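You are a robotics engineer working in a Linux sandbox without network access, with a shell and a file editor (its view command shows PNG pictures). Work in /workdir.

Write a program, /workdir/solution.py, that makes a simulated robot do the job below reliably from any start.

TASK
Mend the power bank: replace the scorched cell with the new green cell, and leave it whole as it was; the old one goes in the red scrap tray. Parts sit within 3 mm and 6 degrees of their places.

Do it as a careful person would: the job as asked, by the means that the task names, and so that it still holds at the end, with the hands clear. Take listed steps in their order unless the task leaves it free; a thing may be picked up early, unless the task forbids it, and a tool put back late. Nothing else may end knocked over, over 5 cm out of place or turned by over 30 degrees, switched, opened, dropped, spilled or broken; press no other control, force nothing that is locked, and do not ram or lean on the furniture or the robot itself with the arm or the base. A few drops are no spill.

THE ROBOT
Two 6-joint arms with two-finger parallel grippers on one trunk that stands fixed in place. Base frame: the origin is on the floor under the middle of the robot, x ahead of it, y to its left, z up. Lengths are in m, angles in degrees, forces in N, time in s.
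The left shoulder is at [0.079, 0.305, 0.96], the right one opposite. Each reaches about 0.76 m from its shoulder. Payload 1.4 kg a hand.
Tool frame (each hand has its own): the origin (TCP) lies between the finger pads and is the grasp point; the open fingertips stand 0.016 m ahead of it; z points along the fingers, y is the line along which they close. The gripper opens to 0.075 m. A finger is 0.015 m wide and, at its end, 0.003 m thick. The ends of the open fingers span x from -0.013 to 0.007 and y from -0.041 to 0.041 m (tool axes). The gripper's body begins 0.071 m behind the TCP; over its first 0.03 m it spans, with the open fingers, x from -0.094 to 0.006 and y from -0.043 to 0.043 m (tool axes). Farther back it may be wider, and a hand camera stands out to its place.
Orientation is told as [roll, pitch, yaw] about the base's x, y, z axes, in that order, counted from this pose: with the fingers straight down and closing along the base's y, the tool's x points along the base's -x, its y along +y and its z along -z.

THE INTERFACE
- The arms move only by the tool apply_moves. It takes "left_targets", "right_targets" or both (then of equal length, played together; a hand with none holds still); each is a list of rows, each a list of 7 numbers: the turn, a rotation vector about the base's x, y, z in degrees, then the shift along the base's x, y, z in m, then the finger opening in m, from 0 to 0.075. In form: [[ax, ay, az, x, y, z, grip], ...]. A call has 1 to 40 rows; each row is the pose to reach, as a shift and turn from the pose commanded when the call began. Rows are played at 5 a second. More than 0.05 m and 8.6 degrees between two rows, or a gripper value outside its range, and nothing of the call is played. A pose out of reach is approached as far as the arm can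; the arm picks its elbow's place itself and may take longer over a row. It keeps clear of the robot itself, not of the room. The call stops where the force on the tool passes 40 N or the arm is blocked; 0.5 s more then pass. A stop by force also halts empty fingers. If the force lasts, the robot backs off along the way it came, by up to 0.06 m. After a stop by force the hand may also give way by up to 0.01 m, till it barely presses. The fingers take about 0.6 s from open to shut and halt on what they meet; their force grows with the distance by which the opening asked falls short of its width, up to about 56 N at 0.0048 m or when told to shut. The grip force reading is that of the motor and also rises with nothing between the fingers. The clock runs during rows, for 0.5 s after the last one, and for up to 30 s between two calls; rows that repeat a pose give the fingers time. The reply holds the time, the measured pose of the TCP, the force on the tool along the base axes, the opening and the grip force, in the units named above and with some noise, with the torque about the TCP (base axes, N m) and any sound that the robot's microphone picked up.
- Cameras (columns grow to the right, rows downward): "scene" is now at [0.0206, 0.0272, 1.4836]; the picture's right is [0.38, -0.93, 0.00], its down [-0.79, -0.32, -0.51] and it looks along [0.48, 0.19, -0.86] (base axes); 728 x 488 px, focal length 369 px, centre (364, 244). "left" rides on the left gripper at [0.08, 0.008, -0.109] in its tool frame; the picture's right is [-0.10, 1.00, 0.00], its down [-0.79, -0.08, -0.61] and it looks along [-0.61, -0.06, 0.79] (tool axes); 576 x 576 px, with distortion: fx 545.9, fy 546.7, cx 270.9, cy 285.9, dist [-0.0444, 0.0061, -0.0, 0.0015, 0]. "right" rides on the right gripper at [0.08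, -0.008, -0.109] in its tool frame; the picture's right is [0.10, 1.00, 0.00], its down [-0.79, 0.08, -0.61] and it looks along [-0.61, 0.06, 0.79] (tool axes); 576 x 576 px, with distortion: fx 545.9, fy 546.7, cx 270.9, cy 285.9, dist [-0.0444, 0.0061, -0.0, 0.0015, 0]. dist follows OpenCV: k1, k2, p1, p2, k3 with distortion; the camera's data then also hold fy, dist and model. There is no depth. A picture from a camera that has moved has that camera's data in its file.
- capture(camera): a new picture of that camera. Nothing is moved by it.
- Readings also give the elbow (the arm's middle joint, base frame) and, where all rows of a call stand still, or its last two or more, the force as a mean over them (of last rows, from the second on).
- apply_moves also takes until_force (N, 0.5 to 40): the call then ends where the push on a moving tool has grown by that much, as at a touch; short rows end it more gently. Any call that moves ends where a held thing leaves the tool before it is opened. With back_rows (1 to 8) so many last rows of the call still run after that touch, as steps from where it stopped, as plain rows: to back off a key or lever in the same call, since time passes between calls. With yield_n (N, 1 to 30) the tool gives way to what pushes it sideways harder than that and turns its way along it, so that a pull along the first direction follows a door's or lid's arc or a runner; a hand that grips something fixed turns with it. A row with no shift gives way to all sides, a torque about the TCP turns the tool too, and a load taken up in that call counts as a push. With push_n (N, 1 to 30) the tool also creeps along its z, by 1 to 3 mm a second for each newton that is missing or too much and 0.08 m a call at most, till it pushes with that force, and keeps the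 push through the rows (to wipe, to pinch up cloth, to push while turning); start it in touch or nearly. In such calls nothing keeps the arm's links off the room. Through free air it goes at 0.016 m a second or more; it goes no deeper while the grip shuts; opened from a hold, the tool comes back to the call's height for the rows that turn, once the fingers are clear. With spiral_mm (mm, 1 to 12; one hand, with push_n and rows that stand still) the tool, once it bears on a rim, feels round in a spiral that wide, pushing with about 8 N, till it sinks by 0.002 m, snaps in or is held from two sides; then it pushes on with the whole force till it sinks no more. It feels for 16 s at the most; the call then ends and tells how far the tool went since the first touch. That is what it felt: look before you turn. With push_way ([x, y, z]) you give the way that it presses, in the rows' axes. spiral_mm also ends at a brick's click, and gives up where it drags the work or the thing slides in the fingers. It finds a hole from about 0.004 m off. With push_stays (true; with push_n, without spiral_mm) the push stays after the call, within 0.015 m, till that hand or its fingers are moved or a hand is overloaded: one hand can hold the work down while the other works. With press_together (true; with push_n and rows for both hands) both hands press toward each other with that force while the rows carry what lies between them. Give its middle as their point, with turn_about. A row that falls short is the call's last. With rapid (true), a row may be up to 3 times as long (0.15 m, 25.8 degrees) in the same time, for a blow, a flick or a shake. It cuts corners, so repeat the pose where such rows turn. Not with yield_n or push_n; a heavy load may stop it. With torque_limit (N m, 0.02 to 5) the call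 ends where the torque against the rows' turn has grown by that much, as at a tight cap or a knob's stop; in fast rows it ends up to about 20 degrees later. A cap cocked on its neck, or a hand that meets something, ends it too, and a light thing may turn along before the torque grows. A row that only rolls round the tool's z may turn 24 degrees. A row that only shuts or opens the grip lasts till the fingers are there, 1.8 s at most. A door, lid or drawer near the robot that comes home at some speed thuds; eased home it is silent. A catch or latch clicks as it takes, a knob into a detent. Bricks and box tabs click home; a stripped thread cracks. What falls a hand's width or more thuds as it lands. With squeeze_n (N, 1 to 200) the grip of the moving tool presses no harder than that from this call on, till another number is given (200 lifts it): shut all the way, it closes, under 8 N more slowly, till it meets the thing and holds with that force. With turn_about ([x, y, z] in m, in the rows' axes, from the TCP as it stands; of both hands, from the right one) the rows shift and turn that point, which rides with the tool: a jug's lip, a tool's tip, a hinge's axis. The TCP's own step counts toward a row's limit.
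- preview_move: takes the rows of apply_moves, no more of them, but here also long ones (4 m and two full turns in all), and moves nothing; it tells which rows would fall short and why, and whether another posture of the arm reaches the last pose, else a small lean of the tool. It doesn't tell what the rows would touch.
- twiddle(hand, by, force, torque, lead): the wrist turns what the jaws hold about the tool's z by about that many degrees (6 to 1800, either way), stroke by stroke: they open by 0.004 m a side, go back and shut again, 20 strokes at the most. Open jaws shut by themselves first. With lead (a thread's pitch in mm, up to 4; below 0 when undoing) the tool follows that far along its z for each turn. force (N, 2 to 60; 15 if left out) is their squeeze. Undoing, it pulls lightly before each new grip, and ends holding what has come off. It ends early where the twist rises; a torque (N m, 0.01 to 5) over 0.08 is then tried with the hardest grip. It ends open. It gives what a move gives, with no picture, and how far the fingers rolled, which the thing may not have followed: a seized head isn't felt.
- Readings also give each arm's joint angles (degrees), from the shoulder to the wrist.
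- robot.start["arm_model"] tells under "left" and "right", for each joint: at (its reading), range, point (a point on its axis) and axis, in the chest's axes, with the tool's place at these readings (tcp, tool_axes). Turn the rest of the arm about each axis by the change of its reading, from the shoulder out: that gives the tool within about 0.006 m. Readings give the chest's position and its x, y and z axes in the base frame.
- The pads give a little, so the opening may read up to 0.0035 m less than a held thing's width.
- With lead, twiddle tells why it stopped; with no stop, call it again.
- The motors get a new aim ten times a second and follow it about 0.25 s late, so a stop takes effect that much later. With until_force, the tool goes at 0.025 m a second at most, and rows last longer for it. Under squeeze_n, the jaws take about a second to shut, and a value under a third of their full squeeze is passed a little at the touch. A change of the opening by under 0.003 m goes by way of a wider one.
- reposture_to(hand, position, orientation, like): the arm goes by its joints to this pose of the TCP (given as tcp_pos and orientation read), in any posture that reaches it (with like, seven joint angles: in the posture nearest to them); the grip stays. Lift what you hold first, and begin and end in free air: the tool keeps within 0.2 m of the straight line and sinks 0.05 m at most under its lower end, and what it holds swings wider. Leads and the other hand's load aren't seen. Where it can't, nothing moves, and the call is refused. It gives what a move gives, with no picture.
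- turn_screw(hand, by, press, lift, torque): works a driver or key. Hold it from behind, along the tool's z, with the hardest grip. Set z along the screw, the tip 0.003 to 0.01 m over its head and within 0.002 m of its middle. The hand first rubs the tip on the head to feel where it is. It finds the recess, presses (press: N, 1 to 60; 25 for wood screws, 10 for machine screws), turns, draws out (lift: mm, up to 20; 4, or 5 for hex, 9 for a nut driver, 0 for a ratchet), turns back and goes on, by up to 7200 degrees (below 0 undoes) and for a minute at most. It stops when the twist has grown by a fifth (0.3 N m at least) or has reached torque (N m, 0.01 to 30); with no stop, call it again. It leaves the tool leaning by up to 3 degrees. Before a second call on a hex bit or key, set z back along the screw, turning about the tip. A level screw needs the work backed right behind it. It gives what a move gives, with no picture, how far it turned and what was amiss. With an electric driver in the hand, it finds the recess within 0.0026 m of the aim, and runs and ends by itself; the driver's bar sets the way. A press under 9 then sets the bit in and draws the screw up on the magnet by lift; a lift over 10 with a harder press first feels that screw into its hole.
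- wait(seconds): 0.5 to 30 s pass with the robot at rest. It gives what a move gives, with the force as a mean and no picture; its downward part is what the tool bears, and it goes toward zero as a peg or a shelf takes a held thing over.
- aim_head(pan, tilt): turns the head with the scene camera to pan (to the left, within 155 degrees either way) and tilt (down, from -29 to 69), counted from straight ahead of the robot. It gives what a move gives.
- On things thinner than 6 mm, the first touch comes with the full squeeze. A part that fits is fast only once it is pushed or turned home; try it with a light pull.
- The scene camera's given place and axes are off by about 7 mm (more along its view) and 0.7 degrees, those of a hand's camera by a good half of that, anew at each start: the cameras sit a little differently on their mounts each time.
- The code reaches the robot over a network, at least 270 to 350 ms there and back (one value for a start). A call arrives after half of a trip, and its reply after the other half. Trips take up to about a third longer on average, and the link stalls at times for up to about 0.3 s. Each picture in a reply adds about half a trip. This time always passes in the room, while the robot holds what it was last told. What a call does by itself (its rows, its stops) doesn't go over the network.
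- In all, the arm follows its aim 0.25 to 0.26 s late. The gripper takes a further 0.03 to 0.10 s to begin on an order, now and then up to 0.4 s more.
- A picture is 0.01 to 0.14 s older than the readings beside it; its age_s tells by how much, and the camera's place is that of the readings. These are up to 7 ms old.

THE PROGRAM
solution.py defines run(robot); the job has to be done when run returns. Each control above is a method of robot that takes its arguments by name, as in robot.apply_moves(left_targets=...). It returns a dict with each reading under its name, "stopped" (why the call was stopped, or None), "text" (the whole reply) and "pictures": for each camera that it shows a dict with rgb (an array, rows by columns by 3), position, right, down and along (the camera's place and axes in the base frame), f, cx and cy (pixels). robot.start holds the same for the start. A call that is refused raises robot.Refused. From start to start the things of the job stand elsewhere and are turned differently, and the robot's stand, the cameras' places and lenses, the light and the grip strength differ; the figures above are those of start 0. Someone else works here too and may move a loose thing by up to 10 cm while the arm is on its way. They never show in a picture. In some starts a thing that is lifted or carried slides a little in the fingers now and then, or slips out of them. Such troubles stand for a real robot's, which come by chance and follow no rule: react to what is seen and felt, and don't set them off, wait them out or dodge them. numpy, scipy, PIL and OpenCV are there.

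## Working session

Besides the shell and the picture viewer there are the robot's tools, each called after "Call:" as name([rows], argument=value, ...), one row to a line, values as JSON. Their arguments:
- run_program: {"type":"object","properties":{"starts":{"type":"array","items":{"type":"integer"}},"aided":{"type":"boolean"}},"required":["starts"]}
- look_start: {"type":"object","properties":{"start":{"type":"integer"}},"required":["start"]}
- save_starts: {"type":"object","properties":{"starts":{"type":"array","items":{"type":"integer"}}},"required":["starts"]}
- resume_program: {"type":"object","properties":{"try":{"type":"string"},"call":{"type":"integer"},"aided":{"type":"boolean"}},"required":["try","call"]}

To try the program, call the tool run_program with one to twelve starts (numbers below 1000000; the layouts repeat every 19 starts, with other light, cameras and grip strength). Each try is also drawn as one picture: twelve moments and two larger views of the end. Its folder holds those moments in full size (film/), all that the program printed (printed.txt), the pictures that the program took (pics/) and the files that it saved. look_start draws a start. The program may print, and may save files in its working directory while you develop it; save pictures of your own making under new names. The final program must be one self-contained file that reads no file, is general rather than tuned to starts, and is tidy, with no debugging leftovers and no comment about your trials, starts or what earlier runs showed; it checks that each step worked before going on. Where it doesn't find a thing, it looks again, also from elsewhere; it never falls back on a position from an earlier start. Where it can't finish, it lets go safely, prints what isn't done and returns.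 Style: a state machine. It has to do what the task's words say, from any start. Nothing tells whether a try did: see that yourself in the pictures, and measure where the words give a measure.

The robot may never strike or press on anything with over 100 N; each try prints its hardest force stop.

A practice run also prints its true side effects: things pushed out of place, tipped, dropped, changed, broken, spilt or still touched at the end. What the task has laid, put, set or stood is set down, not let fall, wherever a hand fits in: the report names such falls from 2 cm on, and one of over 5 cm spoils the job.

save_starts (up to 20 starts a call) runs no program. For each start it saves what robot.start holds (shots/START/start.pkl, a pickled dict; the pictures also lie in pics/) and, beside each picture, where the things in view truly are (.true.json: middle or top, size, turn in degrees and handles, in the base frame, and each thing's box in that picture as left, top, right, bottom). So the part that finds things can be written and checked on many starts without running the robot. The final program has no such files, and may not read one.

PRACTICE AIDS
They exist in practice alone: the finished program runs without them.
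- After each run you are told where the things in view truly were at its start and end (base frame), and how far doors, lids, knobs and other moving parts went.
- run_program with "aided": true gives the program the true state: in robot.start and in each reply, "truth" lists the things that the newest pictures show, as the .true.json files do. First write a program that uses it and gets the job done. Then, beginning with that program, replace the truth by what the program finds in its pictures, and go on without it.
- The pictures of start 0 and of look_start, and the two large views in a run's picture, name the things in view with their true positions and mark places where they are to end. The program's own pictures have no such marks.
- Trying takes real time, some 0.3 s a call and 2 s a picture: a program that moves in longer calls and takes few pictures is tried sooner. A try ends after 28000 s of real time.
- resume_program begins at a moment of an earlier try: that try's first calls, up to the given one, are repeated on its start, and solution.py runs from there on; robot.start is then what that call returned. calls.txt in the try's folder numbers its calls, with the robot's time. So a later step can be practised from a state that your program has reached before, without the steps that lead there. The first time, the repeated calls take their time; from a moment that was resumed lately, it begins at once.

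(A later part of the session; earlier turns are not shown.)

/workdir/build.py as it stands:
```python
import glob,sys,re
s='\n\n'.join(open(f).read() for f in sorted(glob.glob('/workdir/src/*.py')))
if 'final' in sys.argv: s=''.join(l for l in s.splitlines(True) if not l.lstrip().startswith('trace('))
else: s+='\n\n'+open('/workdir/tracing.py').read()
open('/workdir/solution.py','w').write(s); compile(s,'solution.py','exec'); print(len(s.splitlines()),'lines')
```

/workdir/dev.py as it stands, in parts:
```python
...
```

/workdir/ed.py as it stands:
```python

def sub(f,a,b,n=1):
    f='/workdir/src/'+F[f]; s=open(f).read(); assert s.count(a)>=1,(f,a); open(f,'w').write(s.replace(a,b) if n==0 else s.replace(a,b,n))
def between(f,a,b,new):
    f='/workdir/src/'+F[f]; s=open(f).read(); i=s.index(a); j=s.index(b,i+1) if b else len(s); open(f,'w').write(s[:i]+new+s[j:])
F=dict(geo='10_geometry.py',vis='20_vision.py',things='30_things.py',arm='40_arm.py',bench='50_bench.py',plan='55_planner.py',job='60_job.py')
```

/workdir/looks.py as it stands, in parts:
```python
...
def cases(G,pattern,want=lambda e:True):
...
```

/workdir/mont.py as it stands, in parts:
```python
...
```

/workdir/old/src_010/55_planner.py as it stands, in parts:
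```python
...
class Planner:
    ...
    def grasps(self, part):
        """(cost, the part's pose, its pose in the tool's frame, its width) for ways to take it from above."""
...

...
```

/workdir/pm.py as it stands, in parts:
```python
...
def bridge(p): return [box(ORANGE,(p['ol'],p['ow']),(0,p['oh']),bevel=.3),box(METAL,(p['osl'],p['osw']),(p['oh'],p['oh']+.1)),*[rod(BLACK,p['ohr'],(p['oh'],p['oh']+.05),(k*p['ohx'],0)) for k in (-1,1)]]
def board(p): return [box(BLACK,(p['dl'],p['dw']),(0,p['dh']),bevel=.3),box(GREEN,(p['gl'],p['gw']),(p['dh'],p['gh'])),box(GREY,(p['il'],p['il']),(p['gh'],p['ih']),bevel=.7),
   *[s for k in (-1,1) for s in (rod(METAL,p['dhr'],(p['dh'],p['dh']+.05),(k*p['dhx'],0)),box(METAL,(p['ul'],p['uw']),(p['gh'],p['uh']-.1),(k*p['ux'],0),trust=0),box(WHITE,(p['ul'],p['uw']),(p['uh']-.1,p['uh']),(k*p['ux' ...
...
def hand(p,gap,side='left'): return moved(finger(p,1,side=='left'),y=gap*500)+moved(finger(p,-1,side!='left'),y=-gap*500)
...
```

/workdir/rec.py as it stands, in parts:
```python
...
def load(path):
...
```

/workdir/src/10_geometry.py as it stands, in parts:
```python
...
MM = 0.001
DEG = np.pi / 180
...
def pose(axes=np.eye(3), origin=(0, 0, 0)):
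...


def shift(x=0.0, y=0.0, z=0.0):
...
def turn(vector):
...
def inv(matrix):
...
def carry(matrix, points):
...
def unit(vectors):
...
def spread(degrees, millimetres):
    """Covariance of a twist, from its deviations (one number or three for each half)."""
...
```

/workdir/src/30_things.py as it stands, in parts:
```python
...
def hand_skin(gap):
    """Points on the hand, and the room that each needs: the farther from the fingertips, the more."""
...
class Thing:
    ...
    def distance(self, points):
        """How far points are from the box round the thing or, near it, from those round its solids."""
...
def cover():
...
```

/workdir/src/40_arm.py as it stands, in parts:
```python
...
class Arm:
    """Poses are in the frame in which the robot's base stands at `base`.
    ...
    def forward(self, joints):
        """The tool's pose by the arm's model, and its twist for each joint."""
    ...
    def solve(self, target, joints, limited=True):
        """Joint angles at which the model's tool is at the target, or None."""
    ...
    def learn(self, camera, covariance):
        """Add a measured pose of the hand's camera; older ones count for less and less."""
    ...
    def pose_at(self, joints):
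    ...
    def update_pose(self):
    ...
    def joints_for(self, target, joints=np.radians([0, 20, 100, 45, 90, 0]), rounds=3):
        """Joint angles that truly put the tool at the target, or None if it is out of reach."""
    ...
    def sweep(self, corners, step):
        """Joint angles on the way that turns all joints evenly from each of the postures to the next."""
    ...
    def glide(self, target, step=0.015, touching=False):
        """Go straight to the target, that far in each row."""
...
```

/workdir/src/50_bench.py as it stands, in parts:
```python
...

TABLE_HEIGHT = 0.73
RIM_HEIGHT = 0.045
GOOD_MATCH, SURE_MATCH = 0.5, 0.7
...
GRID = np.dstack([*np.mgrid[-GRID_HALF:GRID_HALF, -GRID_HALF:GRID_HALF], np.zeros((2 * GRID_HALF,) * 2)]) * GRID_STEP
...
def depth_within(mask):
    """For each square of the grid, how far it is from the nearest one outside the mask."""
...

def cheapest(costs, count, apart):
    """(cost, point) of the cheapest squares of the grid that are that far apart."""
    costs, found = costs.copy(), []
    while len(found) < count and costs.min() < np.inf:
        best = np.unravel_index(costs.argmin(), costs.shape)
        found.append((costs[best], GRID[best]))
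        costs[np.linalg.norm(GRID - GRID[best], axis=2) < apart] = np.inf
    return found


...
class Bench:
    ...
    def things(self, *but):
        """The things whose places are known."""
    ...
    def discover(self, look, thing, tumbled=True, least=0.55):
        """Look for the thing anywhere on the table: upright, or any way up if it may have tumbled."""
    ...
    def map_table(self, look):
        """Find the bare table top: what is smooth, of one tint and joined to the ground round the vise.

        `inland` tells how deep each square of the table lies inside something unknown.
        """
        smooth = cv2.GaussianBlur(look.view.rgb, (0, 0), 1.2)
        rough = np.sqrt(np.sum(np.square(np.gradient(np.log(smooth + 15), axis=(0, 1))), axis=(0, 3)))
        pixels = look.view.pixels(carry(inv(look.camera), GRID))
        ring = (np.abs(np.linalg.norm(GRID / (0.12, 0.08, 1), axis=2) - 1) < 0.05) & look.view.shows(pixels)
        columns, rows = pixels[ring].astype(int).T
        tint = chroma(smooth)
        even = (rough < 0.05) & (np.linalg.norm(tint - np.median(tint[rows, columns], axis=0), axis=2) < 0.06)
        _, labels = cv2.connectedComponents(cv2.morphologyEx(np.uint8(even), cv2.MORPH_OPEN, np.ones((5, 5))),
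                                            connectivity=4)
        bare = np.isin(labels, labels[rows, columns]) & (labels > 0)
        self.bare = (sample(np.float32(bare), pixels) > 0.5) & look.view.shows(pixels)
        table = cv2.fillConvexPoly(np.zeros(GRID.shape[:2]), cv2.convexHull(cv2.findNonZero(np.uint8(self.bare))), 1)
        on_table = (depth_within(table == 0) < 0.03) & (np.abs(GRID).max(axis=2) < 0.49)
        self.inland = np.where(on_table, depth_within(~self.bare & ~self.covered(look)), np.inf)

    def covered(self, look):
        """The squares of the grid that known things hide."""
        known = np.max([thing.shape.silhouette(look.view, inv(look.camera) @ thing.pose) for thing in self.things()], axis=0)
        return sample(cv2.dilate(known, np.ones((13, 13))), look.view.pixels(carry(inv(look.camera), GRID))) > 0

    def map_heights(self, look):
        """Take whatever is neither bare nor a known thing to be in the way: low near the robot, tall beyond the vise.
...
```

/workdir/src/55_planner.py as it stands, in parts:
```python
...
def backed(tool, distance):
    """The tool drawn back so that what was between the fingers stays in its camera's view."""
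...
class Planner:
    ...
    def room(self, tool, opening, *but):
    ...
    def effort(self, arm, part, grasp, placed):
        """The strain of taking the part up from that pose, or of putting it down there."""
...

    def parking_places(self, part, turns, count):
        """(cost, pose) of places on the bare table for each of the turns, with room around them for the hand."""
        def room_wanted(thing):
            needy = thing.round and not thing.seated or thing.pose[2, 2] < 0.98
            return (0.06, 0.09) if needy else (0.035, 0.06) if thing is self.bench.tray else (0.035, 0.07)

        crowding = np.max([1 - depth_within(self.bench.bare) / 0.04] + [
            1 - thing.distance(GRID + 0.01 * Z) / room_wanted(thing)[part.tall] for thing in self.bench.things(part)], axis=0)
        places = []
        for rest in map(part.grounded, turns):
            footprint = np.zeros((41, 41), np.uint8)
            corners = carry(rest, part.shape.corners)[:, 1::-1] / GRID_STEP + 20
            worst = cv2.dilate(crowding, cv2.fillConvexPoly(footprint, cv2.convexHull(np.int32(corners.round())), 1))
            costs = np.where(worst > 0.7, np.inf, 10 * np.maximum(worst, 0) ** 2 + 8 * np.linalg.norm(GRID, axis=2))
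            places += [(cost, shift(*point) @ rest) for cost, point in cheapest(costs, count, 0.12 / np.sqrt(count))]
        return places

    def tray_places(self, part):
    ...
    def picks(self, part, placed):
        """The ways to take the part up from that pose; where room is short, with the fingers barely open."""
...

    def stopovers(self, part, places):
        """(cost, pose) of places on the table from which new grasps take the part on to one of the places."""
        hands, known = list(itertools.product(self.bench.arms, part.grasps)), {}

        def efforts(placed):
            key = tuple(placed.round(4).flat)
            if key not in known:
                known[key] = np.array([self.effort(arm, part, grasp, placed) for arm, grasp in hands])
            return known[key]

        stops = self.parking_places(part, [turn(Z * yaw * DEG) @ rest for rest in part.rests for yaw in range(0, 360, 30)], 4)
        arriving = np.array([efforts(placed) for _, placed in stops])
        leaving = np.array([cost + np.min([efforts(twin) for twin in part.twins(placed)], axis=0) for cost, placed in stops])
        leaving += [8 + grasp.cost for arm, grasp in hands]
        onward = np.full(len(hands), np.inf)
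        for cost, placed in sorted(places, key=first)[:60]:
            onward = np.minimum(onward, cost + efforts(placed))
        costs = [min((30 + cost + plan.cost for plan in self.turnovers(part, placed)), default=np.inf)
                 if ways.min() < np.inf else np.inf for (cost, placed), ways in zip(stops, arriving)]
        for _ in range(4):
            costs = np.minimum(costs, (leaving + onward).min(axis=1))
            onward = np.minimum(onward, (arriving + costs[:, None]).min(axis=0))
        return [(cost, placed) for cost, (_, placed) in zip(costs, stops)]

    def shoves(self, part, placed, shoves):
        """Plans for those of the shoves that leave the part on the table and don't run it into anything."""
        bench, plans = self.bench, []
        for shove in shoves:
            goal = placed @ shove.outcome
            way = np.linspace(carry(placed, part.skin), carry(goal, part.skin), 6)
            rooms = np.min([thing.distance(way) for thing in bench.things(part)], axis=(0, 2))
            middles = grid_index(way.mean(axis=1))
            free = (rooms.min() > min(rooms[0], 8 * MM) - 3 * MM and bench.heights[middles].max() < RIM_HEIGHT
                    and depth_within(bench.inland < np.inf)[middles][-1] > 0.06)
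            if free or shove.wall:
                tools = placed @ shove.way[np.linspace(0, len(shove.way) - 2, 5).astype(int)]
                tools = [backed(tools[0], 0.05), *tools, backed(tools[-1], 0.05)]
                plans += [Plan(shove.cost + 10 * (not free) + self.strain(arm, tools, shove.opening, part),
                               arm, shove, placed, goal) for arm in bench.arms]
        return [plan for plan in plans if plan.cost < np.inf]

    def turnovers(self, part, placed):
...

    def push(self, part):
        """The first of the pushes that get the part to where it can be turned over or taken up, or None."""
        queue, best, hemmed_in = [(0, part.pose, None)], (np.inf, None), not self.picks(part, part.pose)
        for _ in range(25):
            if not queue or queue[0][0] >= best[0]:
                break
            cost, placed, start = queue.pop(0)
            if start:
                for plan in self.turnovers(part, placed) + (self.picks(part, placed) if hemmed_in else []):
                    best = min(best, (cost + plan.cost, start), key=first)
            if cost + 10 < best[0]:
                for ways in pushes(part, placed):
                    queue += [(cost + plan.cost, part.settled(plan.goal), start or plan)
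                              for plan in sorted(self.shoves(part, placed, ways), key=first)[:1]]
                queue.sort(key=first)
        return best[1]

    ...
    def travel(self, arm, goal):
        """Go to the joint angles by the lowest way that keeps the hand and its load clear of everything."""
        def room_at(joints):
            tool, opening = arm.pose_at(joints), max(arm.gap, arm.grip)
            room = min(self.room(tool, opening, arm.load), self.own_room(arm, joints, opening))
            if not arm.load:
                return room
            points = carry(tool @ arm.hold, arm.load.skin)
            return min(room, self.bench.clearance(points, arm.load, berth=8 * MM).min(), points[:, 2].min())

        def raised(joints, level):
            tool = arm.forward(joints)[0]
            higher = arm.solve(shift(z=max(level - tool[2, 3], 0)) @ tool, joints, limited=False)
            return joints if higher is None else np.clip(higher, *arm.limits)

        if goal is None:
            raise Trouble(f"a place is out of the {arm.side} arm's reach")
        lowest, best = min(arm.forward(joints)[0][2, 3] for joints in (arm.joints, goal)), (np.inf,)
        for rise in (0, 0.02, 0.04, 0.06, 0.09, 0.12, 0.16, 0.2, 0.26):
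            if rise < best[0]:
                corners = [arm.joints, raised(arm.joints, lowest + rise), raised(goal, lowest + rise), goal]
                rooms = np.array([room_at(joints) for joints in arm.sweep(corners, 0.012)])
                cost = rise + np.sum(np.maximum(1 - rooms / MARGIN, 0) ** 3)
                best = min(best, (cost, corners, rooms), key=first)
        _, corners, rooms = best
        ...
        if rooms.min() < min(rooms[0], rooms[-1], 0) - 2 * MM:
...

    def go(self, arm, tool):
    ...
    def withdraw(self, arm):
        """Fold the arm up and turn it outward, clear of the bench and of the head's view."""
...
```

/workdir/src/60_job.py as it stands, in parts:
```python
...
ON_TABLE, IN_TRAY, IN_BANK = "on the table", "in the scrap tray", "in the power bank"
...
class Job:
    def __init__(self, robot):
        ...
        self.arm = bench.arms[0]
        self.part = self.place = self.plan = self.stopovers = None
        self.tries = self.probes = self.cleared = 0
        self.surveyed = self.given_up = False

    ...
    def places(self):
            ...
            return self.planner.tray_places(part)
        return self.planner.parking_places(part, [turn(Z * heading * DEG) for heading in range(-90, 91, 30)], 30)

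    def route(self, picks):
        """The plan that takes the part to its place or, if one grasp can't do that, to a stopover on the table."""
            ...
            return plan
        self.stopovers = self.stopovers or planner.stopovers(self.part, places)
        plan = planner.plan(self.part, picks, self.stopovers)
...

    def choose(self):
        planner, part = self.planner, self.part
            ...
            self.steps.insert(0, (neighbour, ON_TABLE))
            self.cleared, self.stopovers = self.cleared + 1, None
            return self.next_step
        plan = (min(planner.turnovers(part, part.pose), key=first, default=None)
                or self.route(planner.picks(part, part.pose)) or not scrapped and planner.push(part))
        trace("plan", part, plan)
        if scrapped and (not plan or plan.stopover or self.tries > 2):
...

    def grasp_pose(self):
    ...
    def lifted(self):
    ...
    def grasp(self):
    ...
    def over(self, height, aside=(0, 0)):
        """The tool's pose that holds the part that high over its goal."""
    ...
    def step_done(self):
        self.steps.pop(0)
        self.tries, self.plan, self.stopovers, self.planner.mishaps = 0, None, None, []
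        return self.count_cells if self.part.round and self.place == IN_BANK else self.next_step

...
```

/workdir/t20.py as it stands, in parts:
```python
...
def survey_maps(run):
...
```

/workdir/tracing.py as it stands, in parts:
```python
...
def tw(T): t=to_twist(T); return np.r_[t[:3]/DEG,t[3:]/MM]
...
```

View /workdir/v/a.png

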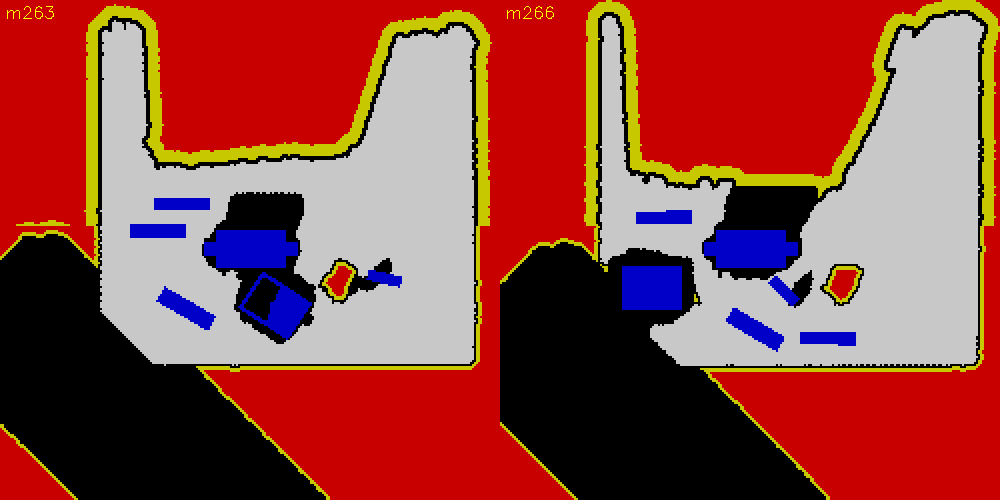

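```bash
cd /workdir && cat > t41.py <<'E'
from t20 import *
from dev import _up
run='028_start270'; M=survey_maps(run)
for b,look,t,e in looks.cases(vars(dev),run,lambda e:e['id']=='028/270/423'):
    b.bare,b.inland,b.heights,b.walls=M; P=Planner(b); arm=b.arms[0]; arm.grip=0
    goal=arm.joints_for(shift(0,-.156)@turn(Z*-30*DEG)@inv(arm.hold)); print(arm.joints/DEG,goal/DEG,arm.shoulder)
    for rise in (0.04,.06,.09,.12,.16,.2):
        def raised(joints,level):
            tool=arm.forward(joints)[0]; h=arm.solve(shift(z=max(level-tool[2,3],0))@tool,joints,limited=False); return joints if h is None else np.clip(h,*arm.limits)
        C=[arm.joints,raised(arm.joints,.067+rise),raised(goal,.067+rise),goal]; worst=(9,)
        for q in arm.sweep(C,.012):
            T=arm.pose_at(q); pts,needs=hand_skin(30)
            for nm,W in (('hand',carry(T,pts)),('load',carry(T@arm.hold,arm.load.skin))):
                for o in b.things(arm.load):
                    d=o.distance(W); worst=min(worst,(d.min(),nm,o.name,W[d.argmin()]/MM,T[:3,3]/MM),key=first)
        print(rise,worst)
    break
E
python t41.py
```

```text
[ 26.77  64.5   47.3   64.1  104.3  -93.71] [ 61.49  58.03  63.89  65.71 102.59 -56.77] [-0.34 -0.42  0.19]
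0.04 (np.float64(-0.0047359480249315605), 'load', 'rack', array([-48.84,  -1.41,  77.35]), array([-82.69,   0.39, 105.26]))
0.06 (np.float64(-0.004483161148976865), 'load', 'contact bridge', array([-44.49,   4.55,  90.22]), array([-97.22,  17.27, 125.51]))
0.09 (np.float64(-0.0035731879944500278), 'load', 'contact bridge', array([-41.78,   4.33,  89.27]), array([-96.8 ,  17.79, 155.8 ]))
0.12 (np.float64(-0.007062916569948629), 'load', 'cell', array([-31.92,   1.91,  74.97]), array([-87.04,  18.23, 118.53]))
0.16 (np.float64(-0.006856182741557859), 'load', 'cell', array([-9.13, -2.11, 71.37]), array([-59.53,  23.28, 137.2 ]))
0.2 (np.float64(-0.011071452883448404), 'load', 'vise', array([-36.57,  -3.58,  25.97]), array([-89.81,   8.92,  76.88]))
```

```bash
cd /workdir && cat > p.py <<'E'
from ed import *
between('plan','''        def raised(joints, level):''','''        if goal is None:''','''        def raised(joints, level):
            tool = arm.forward(joints)[0]
            up, inward = max(level - tool[2, 3], 0) * Z, unit((arm.shoulder - tool[:3, 3]) * (1, 1, 0))
            for distance in (0, 0.02, 0.04, 0.07, 0.1):
                higher = arm.solve(shift(*up + distance * inward) @ tool, joints, limited=False)
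                if higher is not None:
                    return np.clip(higher, *arm.limits)
            return joints

''')
between('plan','''    def parking_places(self''','''        places = []
''','''    def parking_places(self, part, turns, count, apart):
        """(cost, pose) of places on the bare table for each of the turns, away from its edge and with room for the hand."""
        def room_wanted(thing):
            needy = thing.round and not thing.seated or thing.pose[2, 2] < 0.98
            return (0.06, 0.09) if needy else (0.035, 0.06) if thing is bench.tray else (0.035, 0.07)

        bench = self.bench
        crowding = np.max([1 - depth_within(bench.bare) / 0.04, 0.7 * (1 - bench.from_edge() / (0.08, 0.16)[part.tall])]
                          + [1 - thing.distance(GRID + 0.01 * Z) / room_wanted(thing)[part.tall]
                             for thing in bench.things(part)], axis=0)
''')
sub('plan','cheapest(costs, count, 0.12 / np.sqrt(count))','cheapest(costs, count, apart)')
sub('plan','def stopovers(self, part, places):','def stopovers(self, part, places, count):')
sub('plan','''        stops = self.parking_places(part, [turn(Z * yaw * DEG) @ rest for rest in part.rests for yaw in range(0, 360, 30)], 4)
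''','''        turns = [turn(Z * yaw * DEG) @ rest for rest in part.rests for yaw in range(0, 360, 30)]
        stops = self.parking_places(part, turns, count, apart=0.055)
''')
sub('plan','and depth_within(bench.inland < np.inf)[middles][-1] > 0.06)','and bench.from_edge()[middles][-1] > 0.03)')
between('plan','''    def push(self, part):''','''            if cost + 10''','''    def push(self, part, way_on):
        """The first of the pushes that get the part to a pose for which `way_on` gives a plan, or None."""
        queue, best = [(0, part.pose, None)], (np.inf, None)
        for _ in range(25):
            if not queue or queue[0][0] >= best[0]:
                break
            cost, placed, start = queue.pop(0)
            onward = start and way_on(placed)
            if onward:
                best = min(best, (cost + onward.cost, start), key=first)
''')
sub('bench','''    def covered(self, look):''','''    def from_edge(self):
        """How far each square of the grid is from the table's edge."""
        return depth_within(self.inland < np.inf) - TABLE_MARGIN

    def covered(self, look):''')
sub('bench','(depth_within(table == 0) < 0.03)','(depth_within(table == 0) < TABLE_MARGIN)')
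sub('bench','TABLE_HEIGHT = 0.73\n','TABLE_HEIGHT, TABLE_MARGIN = 0.73, 0.03\n')
sub('job','''        return self.planner.parking_places(part, [turn(Z * heading * DEG) for heading in range(-90, 91, 30)], 30)
''','''        turns = [turn(Z * heading * DEG) for heading in range(-90, 91, 30)]
        return self.planner.parking_places(part, turns, count=30, apart=0.022)
''')
between('job','''        self.stopovers = self.stopovers or''','''    def choose(self):''','''        for count in (4, 20):
            if count not in self.stopovers:
                self.stopovers[count] = planner.stopovers(self.part, places, count)
            plan = planner.plan(self.part, picks, self.stopovers[count])
            if plan:
                return plan._replace(stopover=True)
        return None

    def way_on(self, placed):
        """The plan that turns the part over from that pose or, if it lies the right way, carries it on."""
        return (min(self.planner.turnovers(self.part, placed), key=first, default=None)
                or self.route(self.planner.picks(self.part, placed)))

''')
sub('job','''        plan = (min(planner.turnovers(part, part.pose), key=first, default=None)
                or self.route(planner.picks(part, part.pose)) or not scrapped and planner.push(part))
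''','''        plan = self.way_on(part.pose) or not scrapped and planner.push(part, self.way_on)
''')
sub('job','self.cleared, self.stopovers = self.cleared + 1, None','self.cleared, self.stopovers = self.cleared + 1, {}')
sub('job','self.tries, self.plan, self.stopovers, self.planner.mishaps = 0, None, None, []','self.tries, self.plan, self.stopovers, self.planner.mishaps = 0, None, {}, []')
sub('job','''        self.part = self.place = self.plan = self.stopovers = None
''','''        self.part = self.place = self.plan = None
        self.stopovers = {}
''')
E
PYTHONPATH=. python p.py && python build.py && cat tplan.py t19.py | head -80
```

```text
2060 lines
# offline planning test on recorded head pictures with an ideal robot
from dev import *
from rec import *
import dev,time
class Fake:
    class Refused(Exception): pass
    def __init__(s,L): s.start=s.last=L[0][2]; s.pic=L[-1][2]; s.n=0
    def aim_head(s,**k): pass
    def capture(s,camera): s.last=s.pic; return s.pic
def play(self,path,touching=False,**o):
    self.joints=self.motors=path[-1]; self.update_pose()
Arm.play=play
ims=[]
for p in sorted(glob.glob('runs/00[78]_*')):
    if len(sys.argv)>1 and p[-2:] not in sys.argv[1:]: continue
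    L=load(p+'/rec.pkl'); r=Fake(L)
    if L[-1][0]!='capture': r.pic=L[0][2]
    TR['robot']=r; TR['draw']=False; TR['log']=open('/tmp/tp.txt','w') if len(sys.argv)!=2 else sys.stdout
    t0=time.time(); j=Job(r); b=j.bench; j.find_bank(); j.survey(); out=[p[-2:],int(p[-2:])%19,L[-1][0][:3]]
    tr={t['name']:t for l in L for t in l[2].get('truth') or [] if 'centre' in t}
    for th,n in ((b.new,'new green cell'),(b.tray,'red scrap tray')):
        if th.pose is None or th.pose[2,2]<.5:
            out.append('MISS' if th.pose is None else 'LYING'); out.append(n); c=tr.get(n,{'centre':(.482,.334),'yaw':0}); th.pose=b.plate.pose@shift(*c['centre'][:2],.73)@turn(Z*c['yaw']*DEG)
    b.old.pose=b.old.seat=b.new.seat=b.cells.pop(2).seat
    for k,(part,place) in enumerate(j.steps):
        j.part,j.place=part,place
        pl=j.planner.plan(part,*j.places())
        if pl is None: out.append('NOPLAN '+part.name); break
        j.plan,j.arm=pl,pl.arm; a=pl.arm
        if not a.sights: a.learn(a.pose@a.mount,spread(1,1))
        try:
            for o in b.arms:
                if o is not a: j.planner.withdraw(o)
            a.grip=a.gap=pl.opening; T=j.grasp_pose(); j.planner.go(a,backed(T,.06)); a.glide(T); r0=j.planner.room(T,pl.opening,part)
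            a.gap=pl.width; a.load,a.hold=part,pl.hold; a.glide(shift(z=(part.free if part.seated else 0)+.018)@a.pose); part.seated=False
            j.planner.go(a,j.over(part.free+.012,(0,-.03)) if place==IN_BANK else j.over(.04 if place==IN_TRAY else .02)); a.glide(j.over(0)); r1=j.planner.room(a.pose,pl.opening,part)
            a.load=None; a.gap=pl.opening; a.glide(backed(a.pose,.05)); part.seated=place==IN_BANK
        except Trouble as e: out.append(f'TROUBLE {part.name} {e}'); break
        out.append(f"{a.side[0]}{np.degrees(np.arccos(-T[2,2])):.0f}:{r0/MM:.0f}/{r1/MM:.0f}")
        if k==3:
            im=np.dstack([b.bare*120+60]*3).astype('uint8'); im[...,2]+=(b.heights*600).astype('uint8')*(~b.bare)
            for t,c in ((b.vise,(0,0,0)),(b.tray,(0,0,255)),(b.cover,(255,0,0)),(b.board,(0,90,0)),(b.bridge,(0,128,255)),(b.new,(0,255,0)),(b.old,(0,0,0))): im[t.distance(GRID+.006*Z)<0]=c
            im=cv2.resize(im.transpose(1,0,2)[::-1][60:210,30:220].copy(),None,fx=1.6,fy=1.6,interpolation=0); cv2.putText(im,str(out[1]),(5,18),0,.6,(0,255,255)); ims.append(im)
    print(*out,round(time.time()-t0),flush=True)
mont(ims,'v/m.png',5)
from dev import *
import dev,looks
keep={}
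dev.trace=lambda kind,*a: keep.update({kind:a})
n=0
for b,look,t,e in looks.cases(vars(dev),sys.argv[1],lambda e:e['state']=='survey'):
    if t is b.tray: b.map_table(look); inland=b.inland
    b.inland=inland
    ok=b.discover(look,t,tumbled=False); n+=1
    err=np.linalg.norm(carry(t.pose,t.middle)-e['true'][0])/MM if ok and e['true'] else -1
    if not 0<=err<9: print(e['id'],t.name,ok,round(err),e['true'] and (e['true'][0]/MM).round(),ok and (t.pose[:2,3]/MM).round())
print(n)
```

```bash
cd /workdir && cat > p.py <<'E'
from ed import *
sub('job','self.cleared, self.stopovers = self.cleared + 1, {}','self.cleared += 1')
sub('job','self.tries, self.plan, self.stopovers, self.planner.mishaps = 0, None, {}, []','self.tries, self.plan, self.planner.mishaps = 0, None, []')
sub('job','''        for count in (4, 20):
            if count not in self.stopovers:
                self.stopovers[count] = planner.stopovers(self.part, places, count)
            plan = planner.plan(self.part, picks, self.stopovers[count])
''','''        layout = np.array([thing.pose[:3, 3] for thing in self.bench.things(self.part)]).round(2).tobytes()
        for count in (4, 20):
            case = (self.part, self.place, layout, count)
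            if case not in self.stopovers:
                self.stopovers[case] = planner.stopovers(self.part, places, count)
            plan = planner.plan(self.part, picks, self.stopovers[case])
''')
E
PYTHONPATH=. python p.py && python build.py && cat > tplan.py <<'E'
# offline planning of the whole job with an ideal robot, one recorded start per layout
from t20 import *
import types
def play(self,path,touching=False,**o):
    self.joints=self.motors=path[-1]; self.update_pose()
Arm.play=play
by={}
for p in sorted(glob.glob('runs/017_*')+glob.glob('runs/02[2-9]_*')+glob.glob('runs/03*')):
    if glob.glob(p+'/looks.pkl'): by[int(p.split('start')[1])%19]=p[5:]
ims=[]
for lay in eval(sys.argv[1]):
    run=by[lay]; t0=time.time()
    for b,look,t,e in looks.cases(vars(dev),run,lambda e:e['state']=='survey' and e['name']=='new cell'): break
    b.map_table(look)
    if not b.discover(look,t,tumbled=False): t.pose=shift(*e['true'][0][:2]) if e['true'] else shift(.025,.046)
    b.map_heights(look)
    j=Job.__new__(Job); j.bench=b; j.planner=P=Planner(b); j.stopovers={}; out=[lay]
    b.old.pose=b.old.seat=b.new.seat=b.cells.pop(2).seat
    steps=[(b.cover, ON_TABLE), (b.board, ON_TABLE), (b.bridge, ON_TABLE), (b.old, IN_TRAY),(b.new, IN_BANK), (b.bridge, IN_BANK), (b.board, IN_BANK), (b.cover, IN_BANK)]
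    a=min(b.arms,key=lambda arm: np.linalg.norm(arm.shoulder)); a.learn(a.pose@a.mount,spread(1,1))
    for k,(part,place) in enumerate(steps):
        j.part,j.place=part,place
        pl=j.way_on(part.pose)
        if pl is None or pl.stopover: out.append(('NOPLAN ' if pl is None else 'STOPOVER ')+part.name); break
        j.plan,j.arm,part.pose=pl,pl.arm,pl.source; a=pl.arm
        if not a.sights: a.learn(a.pose@a.mount,spread(1,1))
        try:
            for o in b.arms:
                if o is not a: P.withdraw(o)
            op=pl.grasp.opening; a.grip=a.gap=op; T=j.grasp_pose(); P.go(a,backed(T,.06)); a.glide(T); r0=P.room(T,op,part)
            a.grip=0; a.gap=pl.grasp.width; a.load,a.hold=part,pl.grasp.hold; a.glide(j.lifted()); part.seated=False
            P.go(a,j.over(part.free+.012,(0,-.03)) if place==IN_BANK else j.over(.04 if place==IN_TRAY else .02)); a.glide(j.over(0)); r1=P.room(a.pose,op,part)
            a.load=None; a.grip=a.gap=op; a.glide(backed(a.pose,.05)); part.seated=place==IN_BANK
        except Trouble as ex: out.append(f'TROUBLE {part.name} {ex}'); break
        out.append(f"{a.side[0]}{pl.cost:.0f}:{r0/MM:.0f}/{r1/MM:.0f}")
        if k==3:
            im=np.dstack([b.bare*120+60]*3).astype('uint8'); im[...,2]+=(b.heights*600).astype('uint8')*(~b.bare)
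            for t,c in ((b.vise,(0,0,0)),(b.tray,(0,0,255)),(b.cover,(255,0,0)),(b.board,(0,90,0)),(b.bridge,(0,128,255)),(b.new,(0,255,0)),(b.old,(0,0,0))): im[t.distance(GRID+.006*Z)<0]=c
            im=cv2.resize(im.transpose(1,0,2)[::-1][70:200,35:225].copy(),None,fx=1.4,fy=1.4,interpolation=0); cv2.imwrite(f'v/L{lay:02d}.png',im)
    print(*out,round(time.time()-t0),flush=True)
E
export OMP_NUM_THREADS=1 OPENBLAS_NUM_THREADS=1; (python tplan.py "range(0,19,2)" > o1.txt 2>&1 &  python tplan.py "range(1,19,2)" > o2.txt 2>&1; wait); cat o1.txt o2.txt | sort -n; python mont.py v/a.png 5 1 v/L*.png
```

```text
2062 lines
0 l3:15/52 l3:11/21 l4:13/16 l2:11/22 l2:34/11 l1:21/13 l2:21/11 l0:52/15 27
1 r5:15/47 r6:11/19 r6:13/19 r4:12/28 r7:16/12 r4:19/13 r5:19/11 r6:28/15 29
2 l2:15/42 l3:11/19 l3:13/21 l5:11/15 l2:58/11 l1:21/13 l2:21/11 l0:42/15 24
3 r3:15/42 r5:11/20 r5:13/20 r4:12/28 r3:50/11 r2:20/13 r3:20/11 r2:42/15 26
4 r4:15/42 r6:11/20 r5:13/20 r4:12/23 r3:48/12 r3:20/13 r4:20/11 r3:42/15 29
5 r4:15/42 r6:11/19 r6:13/19 r4:12/22 r3:44/12 r4:19/13 r4:19/11 r3:42/15 29
6 l2:15/61 l3:11/21 l3:13/20 l3:11/16 l2:20/11 l1:21/13 l2:21/11 l0:61/15 25
7 l2:15/40 l4:11/21 l3:13/21 STOPOVER scorched cell 78
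8 l2:15/42 l3:11/21 l3:13/20 l3:11/27 l3:16/12 l1:20/13 l2:21/11 l0:42/15 25
9 l2:15/42 l3:11/21 l4:13/21 l10:11/4 l2:31/11 l2:21/13 l2:21/11 l0:42/15 37
10 l3:15/53 l3:11/21 l3:13/20 l2:11/27 l3:24/12 l1:20/13 l2:21/11 l0:53/15 23
11 l3:15/53 l4:11/21 l3:13/21 l2:11/26 l2:35/11 l1:21/13 l2:21/11 l1:53/15 25
12 l2:15/46 l3:11/21 l3:13/21 l4:11/21 l3:40/12 l1:21/13 l2:21/11 l0:46/15 26
13 r3:15/31 r5:11/20 r4:13/20 r3:12/28 r2:48/11 r2:20/13 r3:20/11 r2:42/15 27
14 r4:15/46 r6:11/20 r6:13/20 r4:12/21 r3:43/12 r3:20/13 r4:20/11 r3:46/15 27
15 r8:15/65 r5:11/19 r5:13/20 r5:12/28 r5:20/12 r3:20/13 r4:20/11 r7:65/15 28
16 l2:15/58 l3:11/21 l3:13/20 l2:11/27 l4:21/12 l1:20/13 l2:21/11 l0:58/15 22
17 r3:15/48 r3:11/17 r3:13/21 r2:11/27 r2:19/11 r1:21/13 r2:21/11 r1:48/15 21
18 l2:15/42 l3:11/21 l3:13/20 l11:10/11 l4:20/11 l1:20/13 l2:21/11 l0:42/15 29
```

View /workdir/v/a.png

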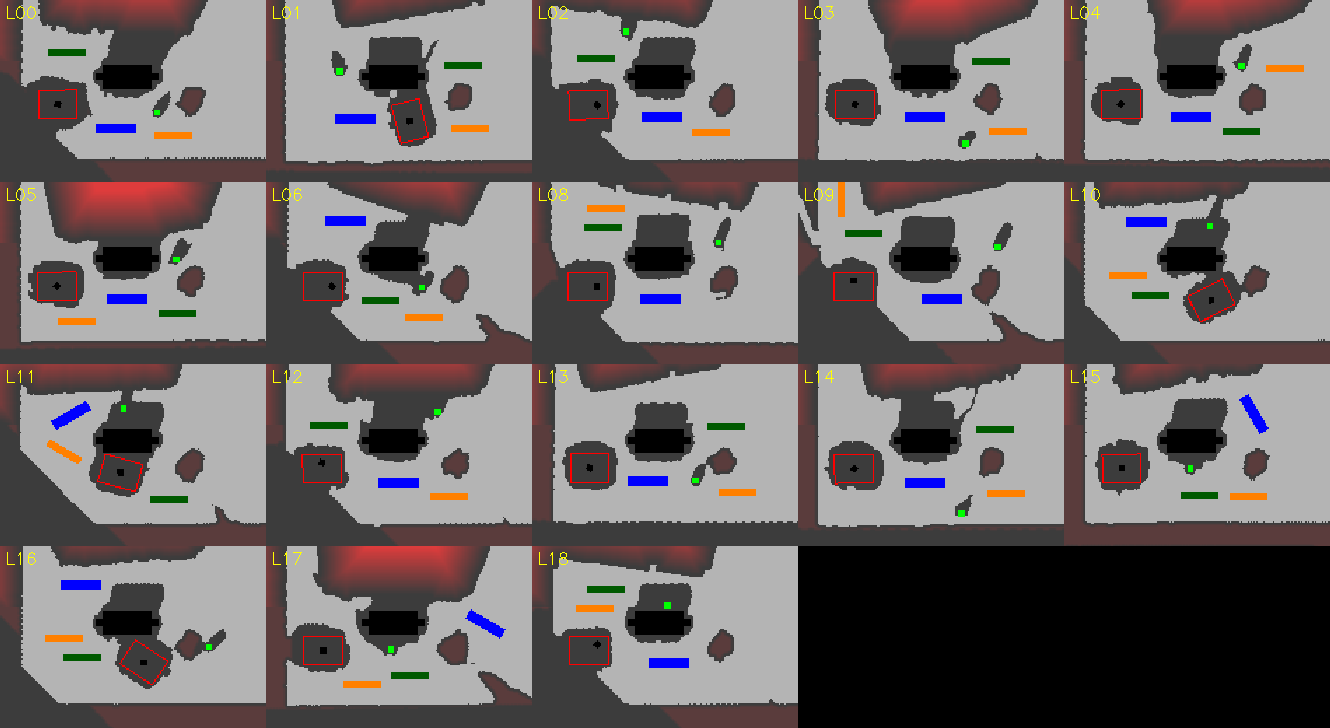

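```bash
cd /workdir && grep "plan scorched" runs/027_start254/log.txt runs/02[2-8]_*/log.txt | awk -F'[/ ]+' '{n=$2; sub(/.*start/,"",n); if (n%19==7||n%19==9||n%19==18) print n%19, $0}' | sed 's/  */ /g' | cut -c1-170 | sort -u | head -20; cat > t42.py <<'E'
from t20 import *
for run in sys.argv[1:]:
    for b,look,t,e in looks.cases(vars(dev),run,lambda e:e['state']=='survey' and e['name']=='new cell'): break
    b.map_table(look); b.discover(look,t,tumbled=False); b.map_heights(look); P=Planner(b)
    b.old.pose=b.old.seat=b.cells.pop(2).seat; b.cover.pose=b.board.pose=b.bridge.pose=None; a=b.arms[0]; t=b.old
    print(run,b.tray.pose[:3,3],carry(b.plate.pose,(.167,.417,.87)),a.shoulder)
    for g in t.grasps[:8]:
        C=sorted(((c+P.effort(a,t,g,p),p) for c,p in P.tray_places(t)),key=first)
        print('  ',inv(g.hold)[:3,2],round(P.effort(a,t,g,t.pose),1),[(round(c,1),tw(p).round()[2:5]) for c,p in C[:3] if c<np.inf])
E
python t42.py 027_start254 027_start256 | sed 's/  */ /g; s/array//g; s/np.float64//g'
```

```text
18 runs/022_start132/log.txt: 77 plan scorched cell 5.4 left tool z [ 0.26 0. -0.97] at [-4.98 0. 63.99] goal +z0 [ -0. 0. -19. -203. -63. 4.]
18 runs/022_start132/log.txt: 85 == replan scorched cell in the scrap tray cpu 31
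18 runs/022_start132/log.txt: 87 plan scorched cell 2.05 left tool z [ 0.26 -0. -0.97] at [-4.18 -0.11 64.02] goal +z0 [ -0. 0. -19. -203. -63. 4.]
18 runs/023_start94/log.txt: 109 plan scorched cell NONE
18 runs/023_start94/log.txt: 82 plan scorched cell 5.29 left tool z [ 0.26 0. -0.97] at [-4.98 0. 63.99] goal +z0 [ -0. 0. 140. -202. -79. 4.]
18 runs/023_start94/log.txt: 92 == replan scorched cell in the scrap tray cpu 28
18 runs/023_start94/log.txt: 94 plan scorched cell 1.71 left tool z [ 0.25 -0. -0.97] at [-3.84 -0.23 64.03] goal +z0 [ -0. 0. 140. -202. -79. 4.]
18 runs/024_start208/log.txt: 81 plan scorched cell 4.71 left tool z [ 0.26 0. -0.97] at [-4.98 0. 63.99] goal +z0 [ -0. -0. -20. -176. -80. 4.]
18 runs/024_start208/log.txt: 90 == replan scorched cell in the scrap tray cpu 31
18 runs/024_start208/log.txt: 92 plan scorched cell 1.62 left tool z [ 0.26 -0. -0.97] at [-3.59 -0.21 63.19] goal +z0 [ -0. -0. -20. -176. -80. 4.]
7 runs/025_start216/log.txt: 77 plan scorched cell 13.83 left tool z [ 0.09 0. -1. ] at [-3.35 0. 62.78] goal +z0 [ 0. 0. 41. -228. -63. 4.]
7 runs/025_start216/log.txt: 86 == replan scorched cell in the scrap tray cpu 31
7 runs/025_start216/log.txt: 88 plan scorched cell 10.48 left tool z [ 0.08 -0. -1. ] at [-3.27 -0.04 62.03] goal +z0 [ 0. 0. 41. -228. -63. 4.]
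7 runs/027_start254/log.txt: 104 plan scorched cell 14.69 left tool z [ 0.79 -0.21 -0.57] at [11.03 0. 60.71] goal +z0 [ -0. -0. -20. -179. -63. 4.]
7 runs/027_start254/log.txt: 115 == replan scorched cell in the scrap tray cpu 182
7 runs/027_start254/log.txt: 117 plan scorched cell 4.73 left tool z [ 0.79 -0.21 -0.57] at [10.57 0.11 60.57] goal +z0 [ -0. -0. -20. -179. -63. 4.]
7 runs/027_start254/log.txt: 80 plan scorched cell 26.07 left tool z [ 0.42 0. -0.91] at [-6.46 0. 64.69] goal +z0 [ 0. 0. 0. 192. 84. 0.]
7 runs/027_start254/log.txt: 89 == replan scorched cell in the scrap tray cpu 108
7 runs/027_start254/log.txt: 91 plan scorched cell 23.34 left tool z [ 0.41 -0.01 -0.91] at [-6.71 -0.11 64.58] goal +z0 [ 0. 0. 0. 192. 84. 0.]
9 runs/025_start218/log.txt: 108 plan scorched cell 4.7 left tool z [ 0.26 0. -0.97] at [-4.98 0. 63.99] goal +z0 [ -0. 0. 1. -178. -62. 4.]
027_start254 [-0.2 -0.08 -0. ] [-0.2 -0.11 0.14] [-0.19 -0.27 0.19]
 [ 0.09 0. -1. ] 3.2 []
 [-0.09 0. -1. ] inf []
 [ 0.26 0. -0.97] 3.2 []
 [-0.26 0. -0.97] inf []
 [ 0.42 0. -0.91] 3.0 []
 [-0.42 0. -0.91] inf []
 [ 0.57 0. -0.82] 2.9 []
 [-0.57 0. -0.82] inf []
027_start256 [-0.2 -0.08 0. ] [-0.2 -0.13 0.14] [-0.19 -0.28 0.19]
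 [ 0.09 0. -1. ] 3.2 [((10.8), ([ 1., -204., -63.])), ((10.8), ([-179., -204., -63.])), ((11.3), ([ 21., -229., -63.]))]
 [-0.09 0. -1. ] inf [((10.8), ([ 1., -204., -63.])), ((10.8), ([-179., -204., -63.])), ((11.3), ([-159., -229., -63.]))]
 [ 0.26 0. -0.97] 3.2 [((10.2), ([ 1., -204., -63.])), ((10.5), ([-179., -204., -63.])), ((10.9), ([ 21., -229., -63.]))]
 [-0.26 0. -0.97] inf [((10.2), ([-179., -204., -63.])), ((10.5), ([ 1., -204., -63.])), ((10.9), ([-159., -229., -63.]))]
 [ 0.42 0. -0.91] 3.0 [((9.3), ([ 21., -229., -63.])), ((10.6), ([ 161., -179., -62.])), ((10.7), ([-179., -204., -63.]))]
 [-0.42 0. -0.91] inf [((9.3), ([-159., -229., -63.])), ((10.6), ([ -19., -179., -62.])), ((10.7), ([ 1., -204., -63.]))]
 [ 0.57 0. -0.82] 2.9 [((8.1), ([ 161., -179., -62.])), ((8.6), ([ 21., -229., -63.])), ((10.9), ([ 41., -229., -63.]))]
 [-0.57 0. -0.82] inf [((8.1), ([ -19., -179., -62.])), ((8.6), ([-159., -229., -63.])), ((10.9), ([-139., -229., -63.]))]
```

```bash
cd /workdir && python build.py
```

```text
2062 lines
```

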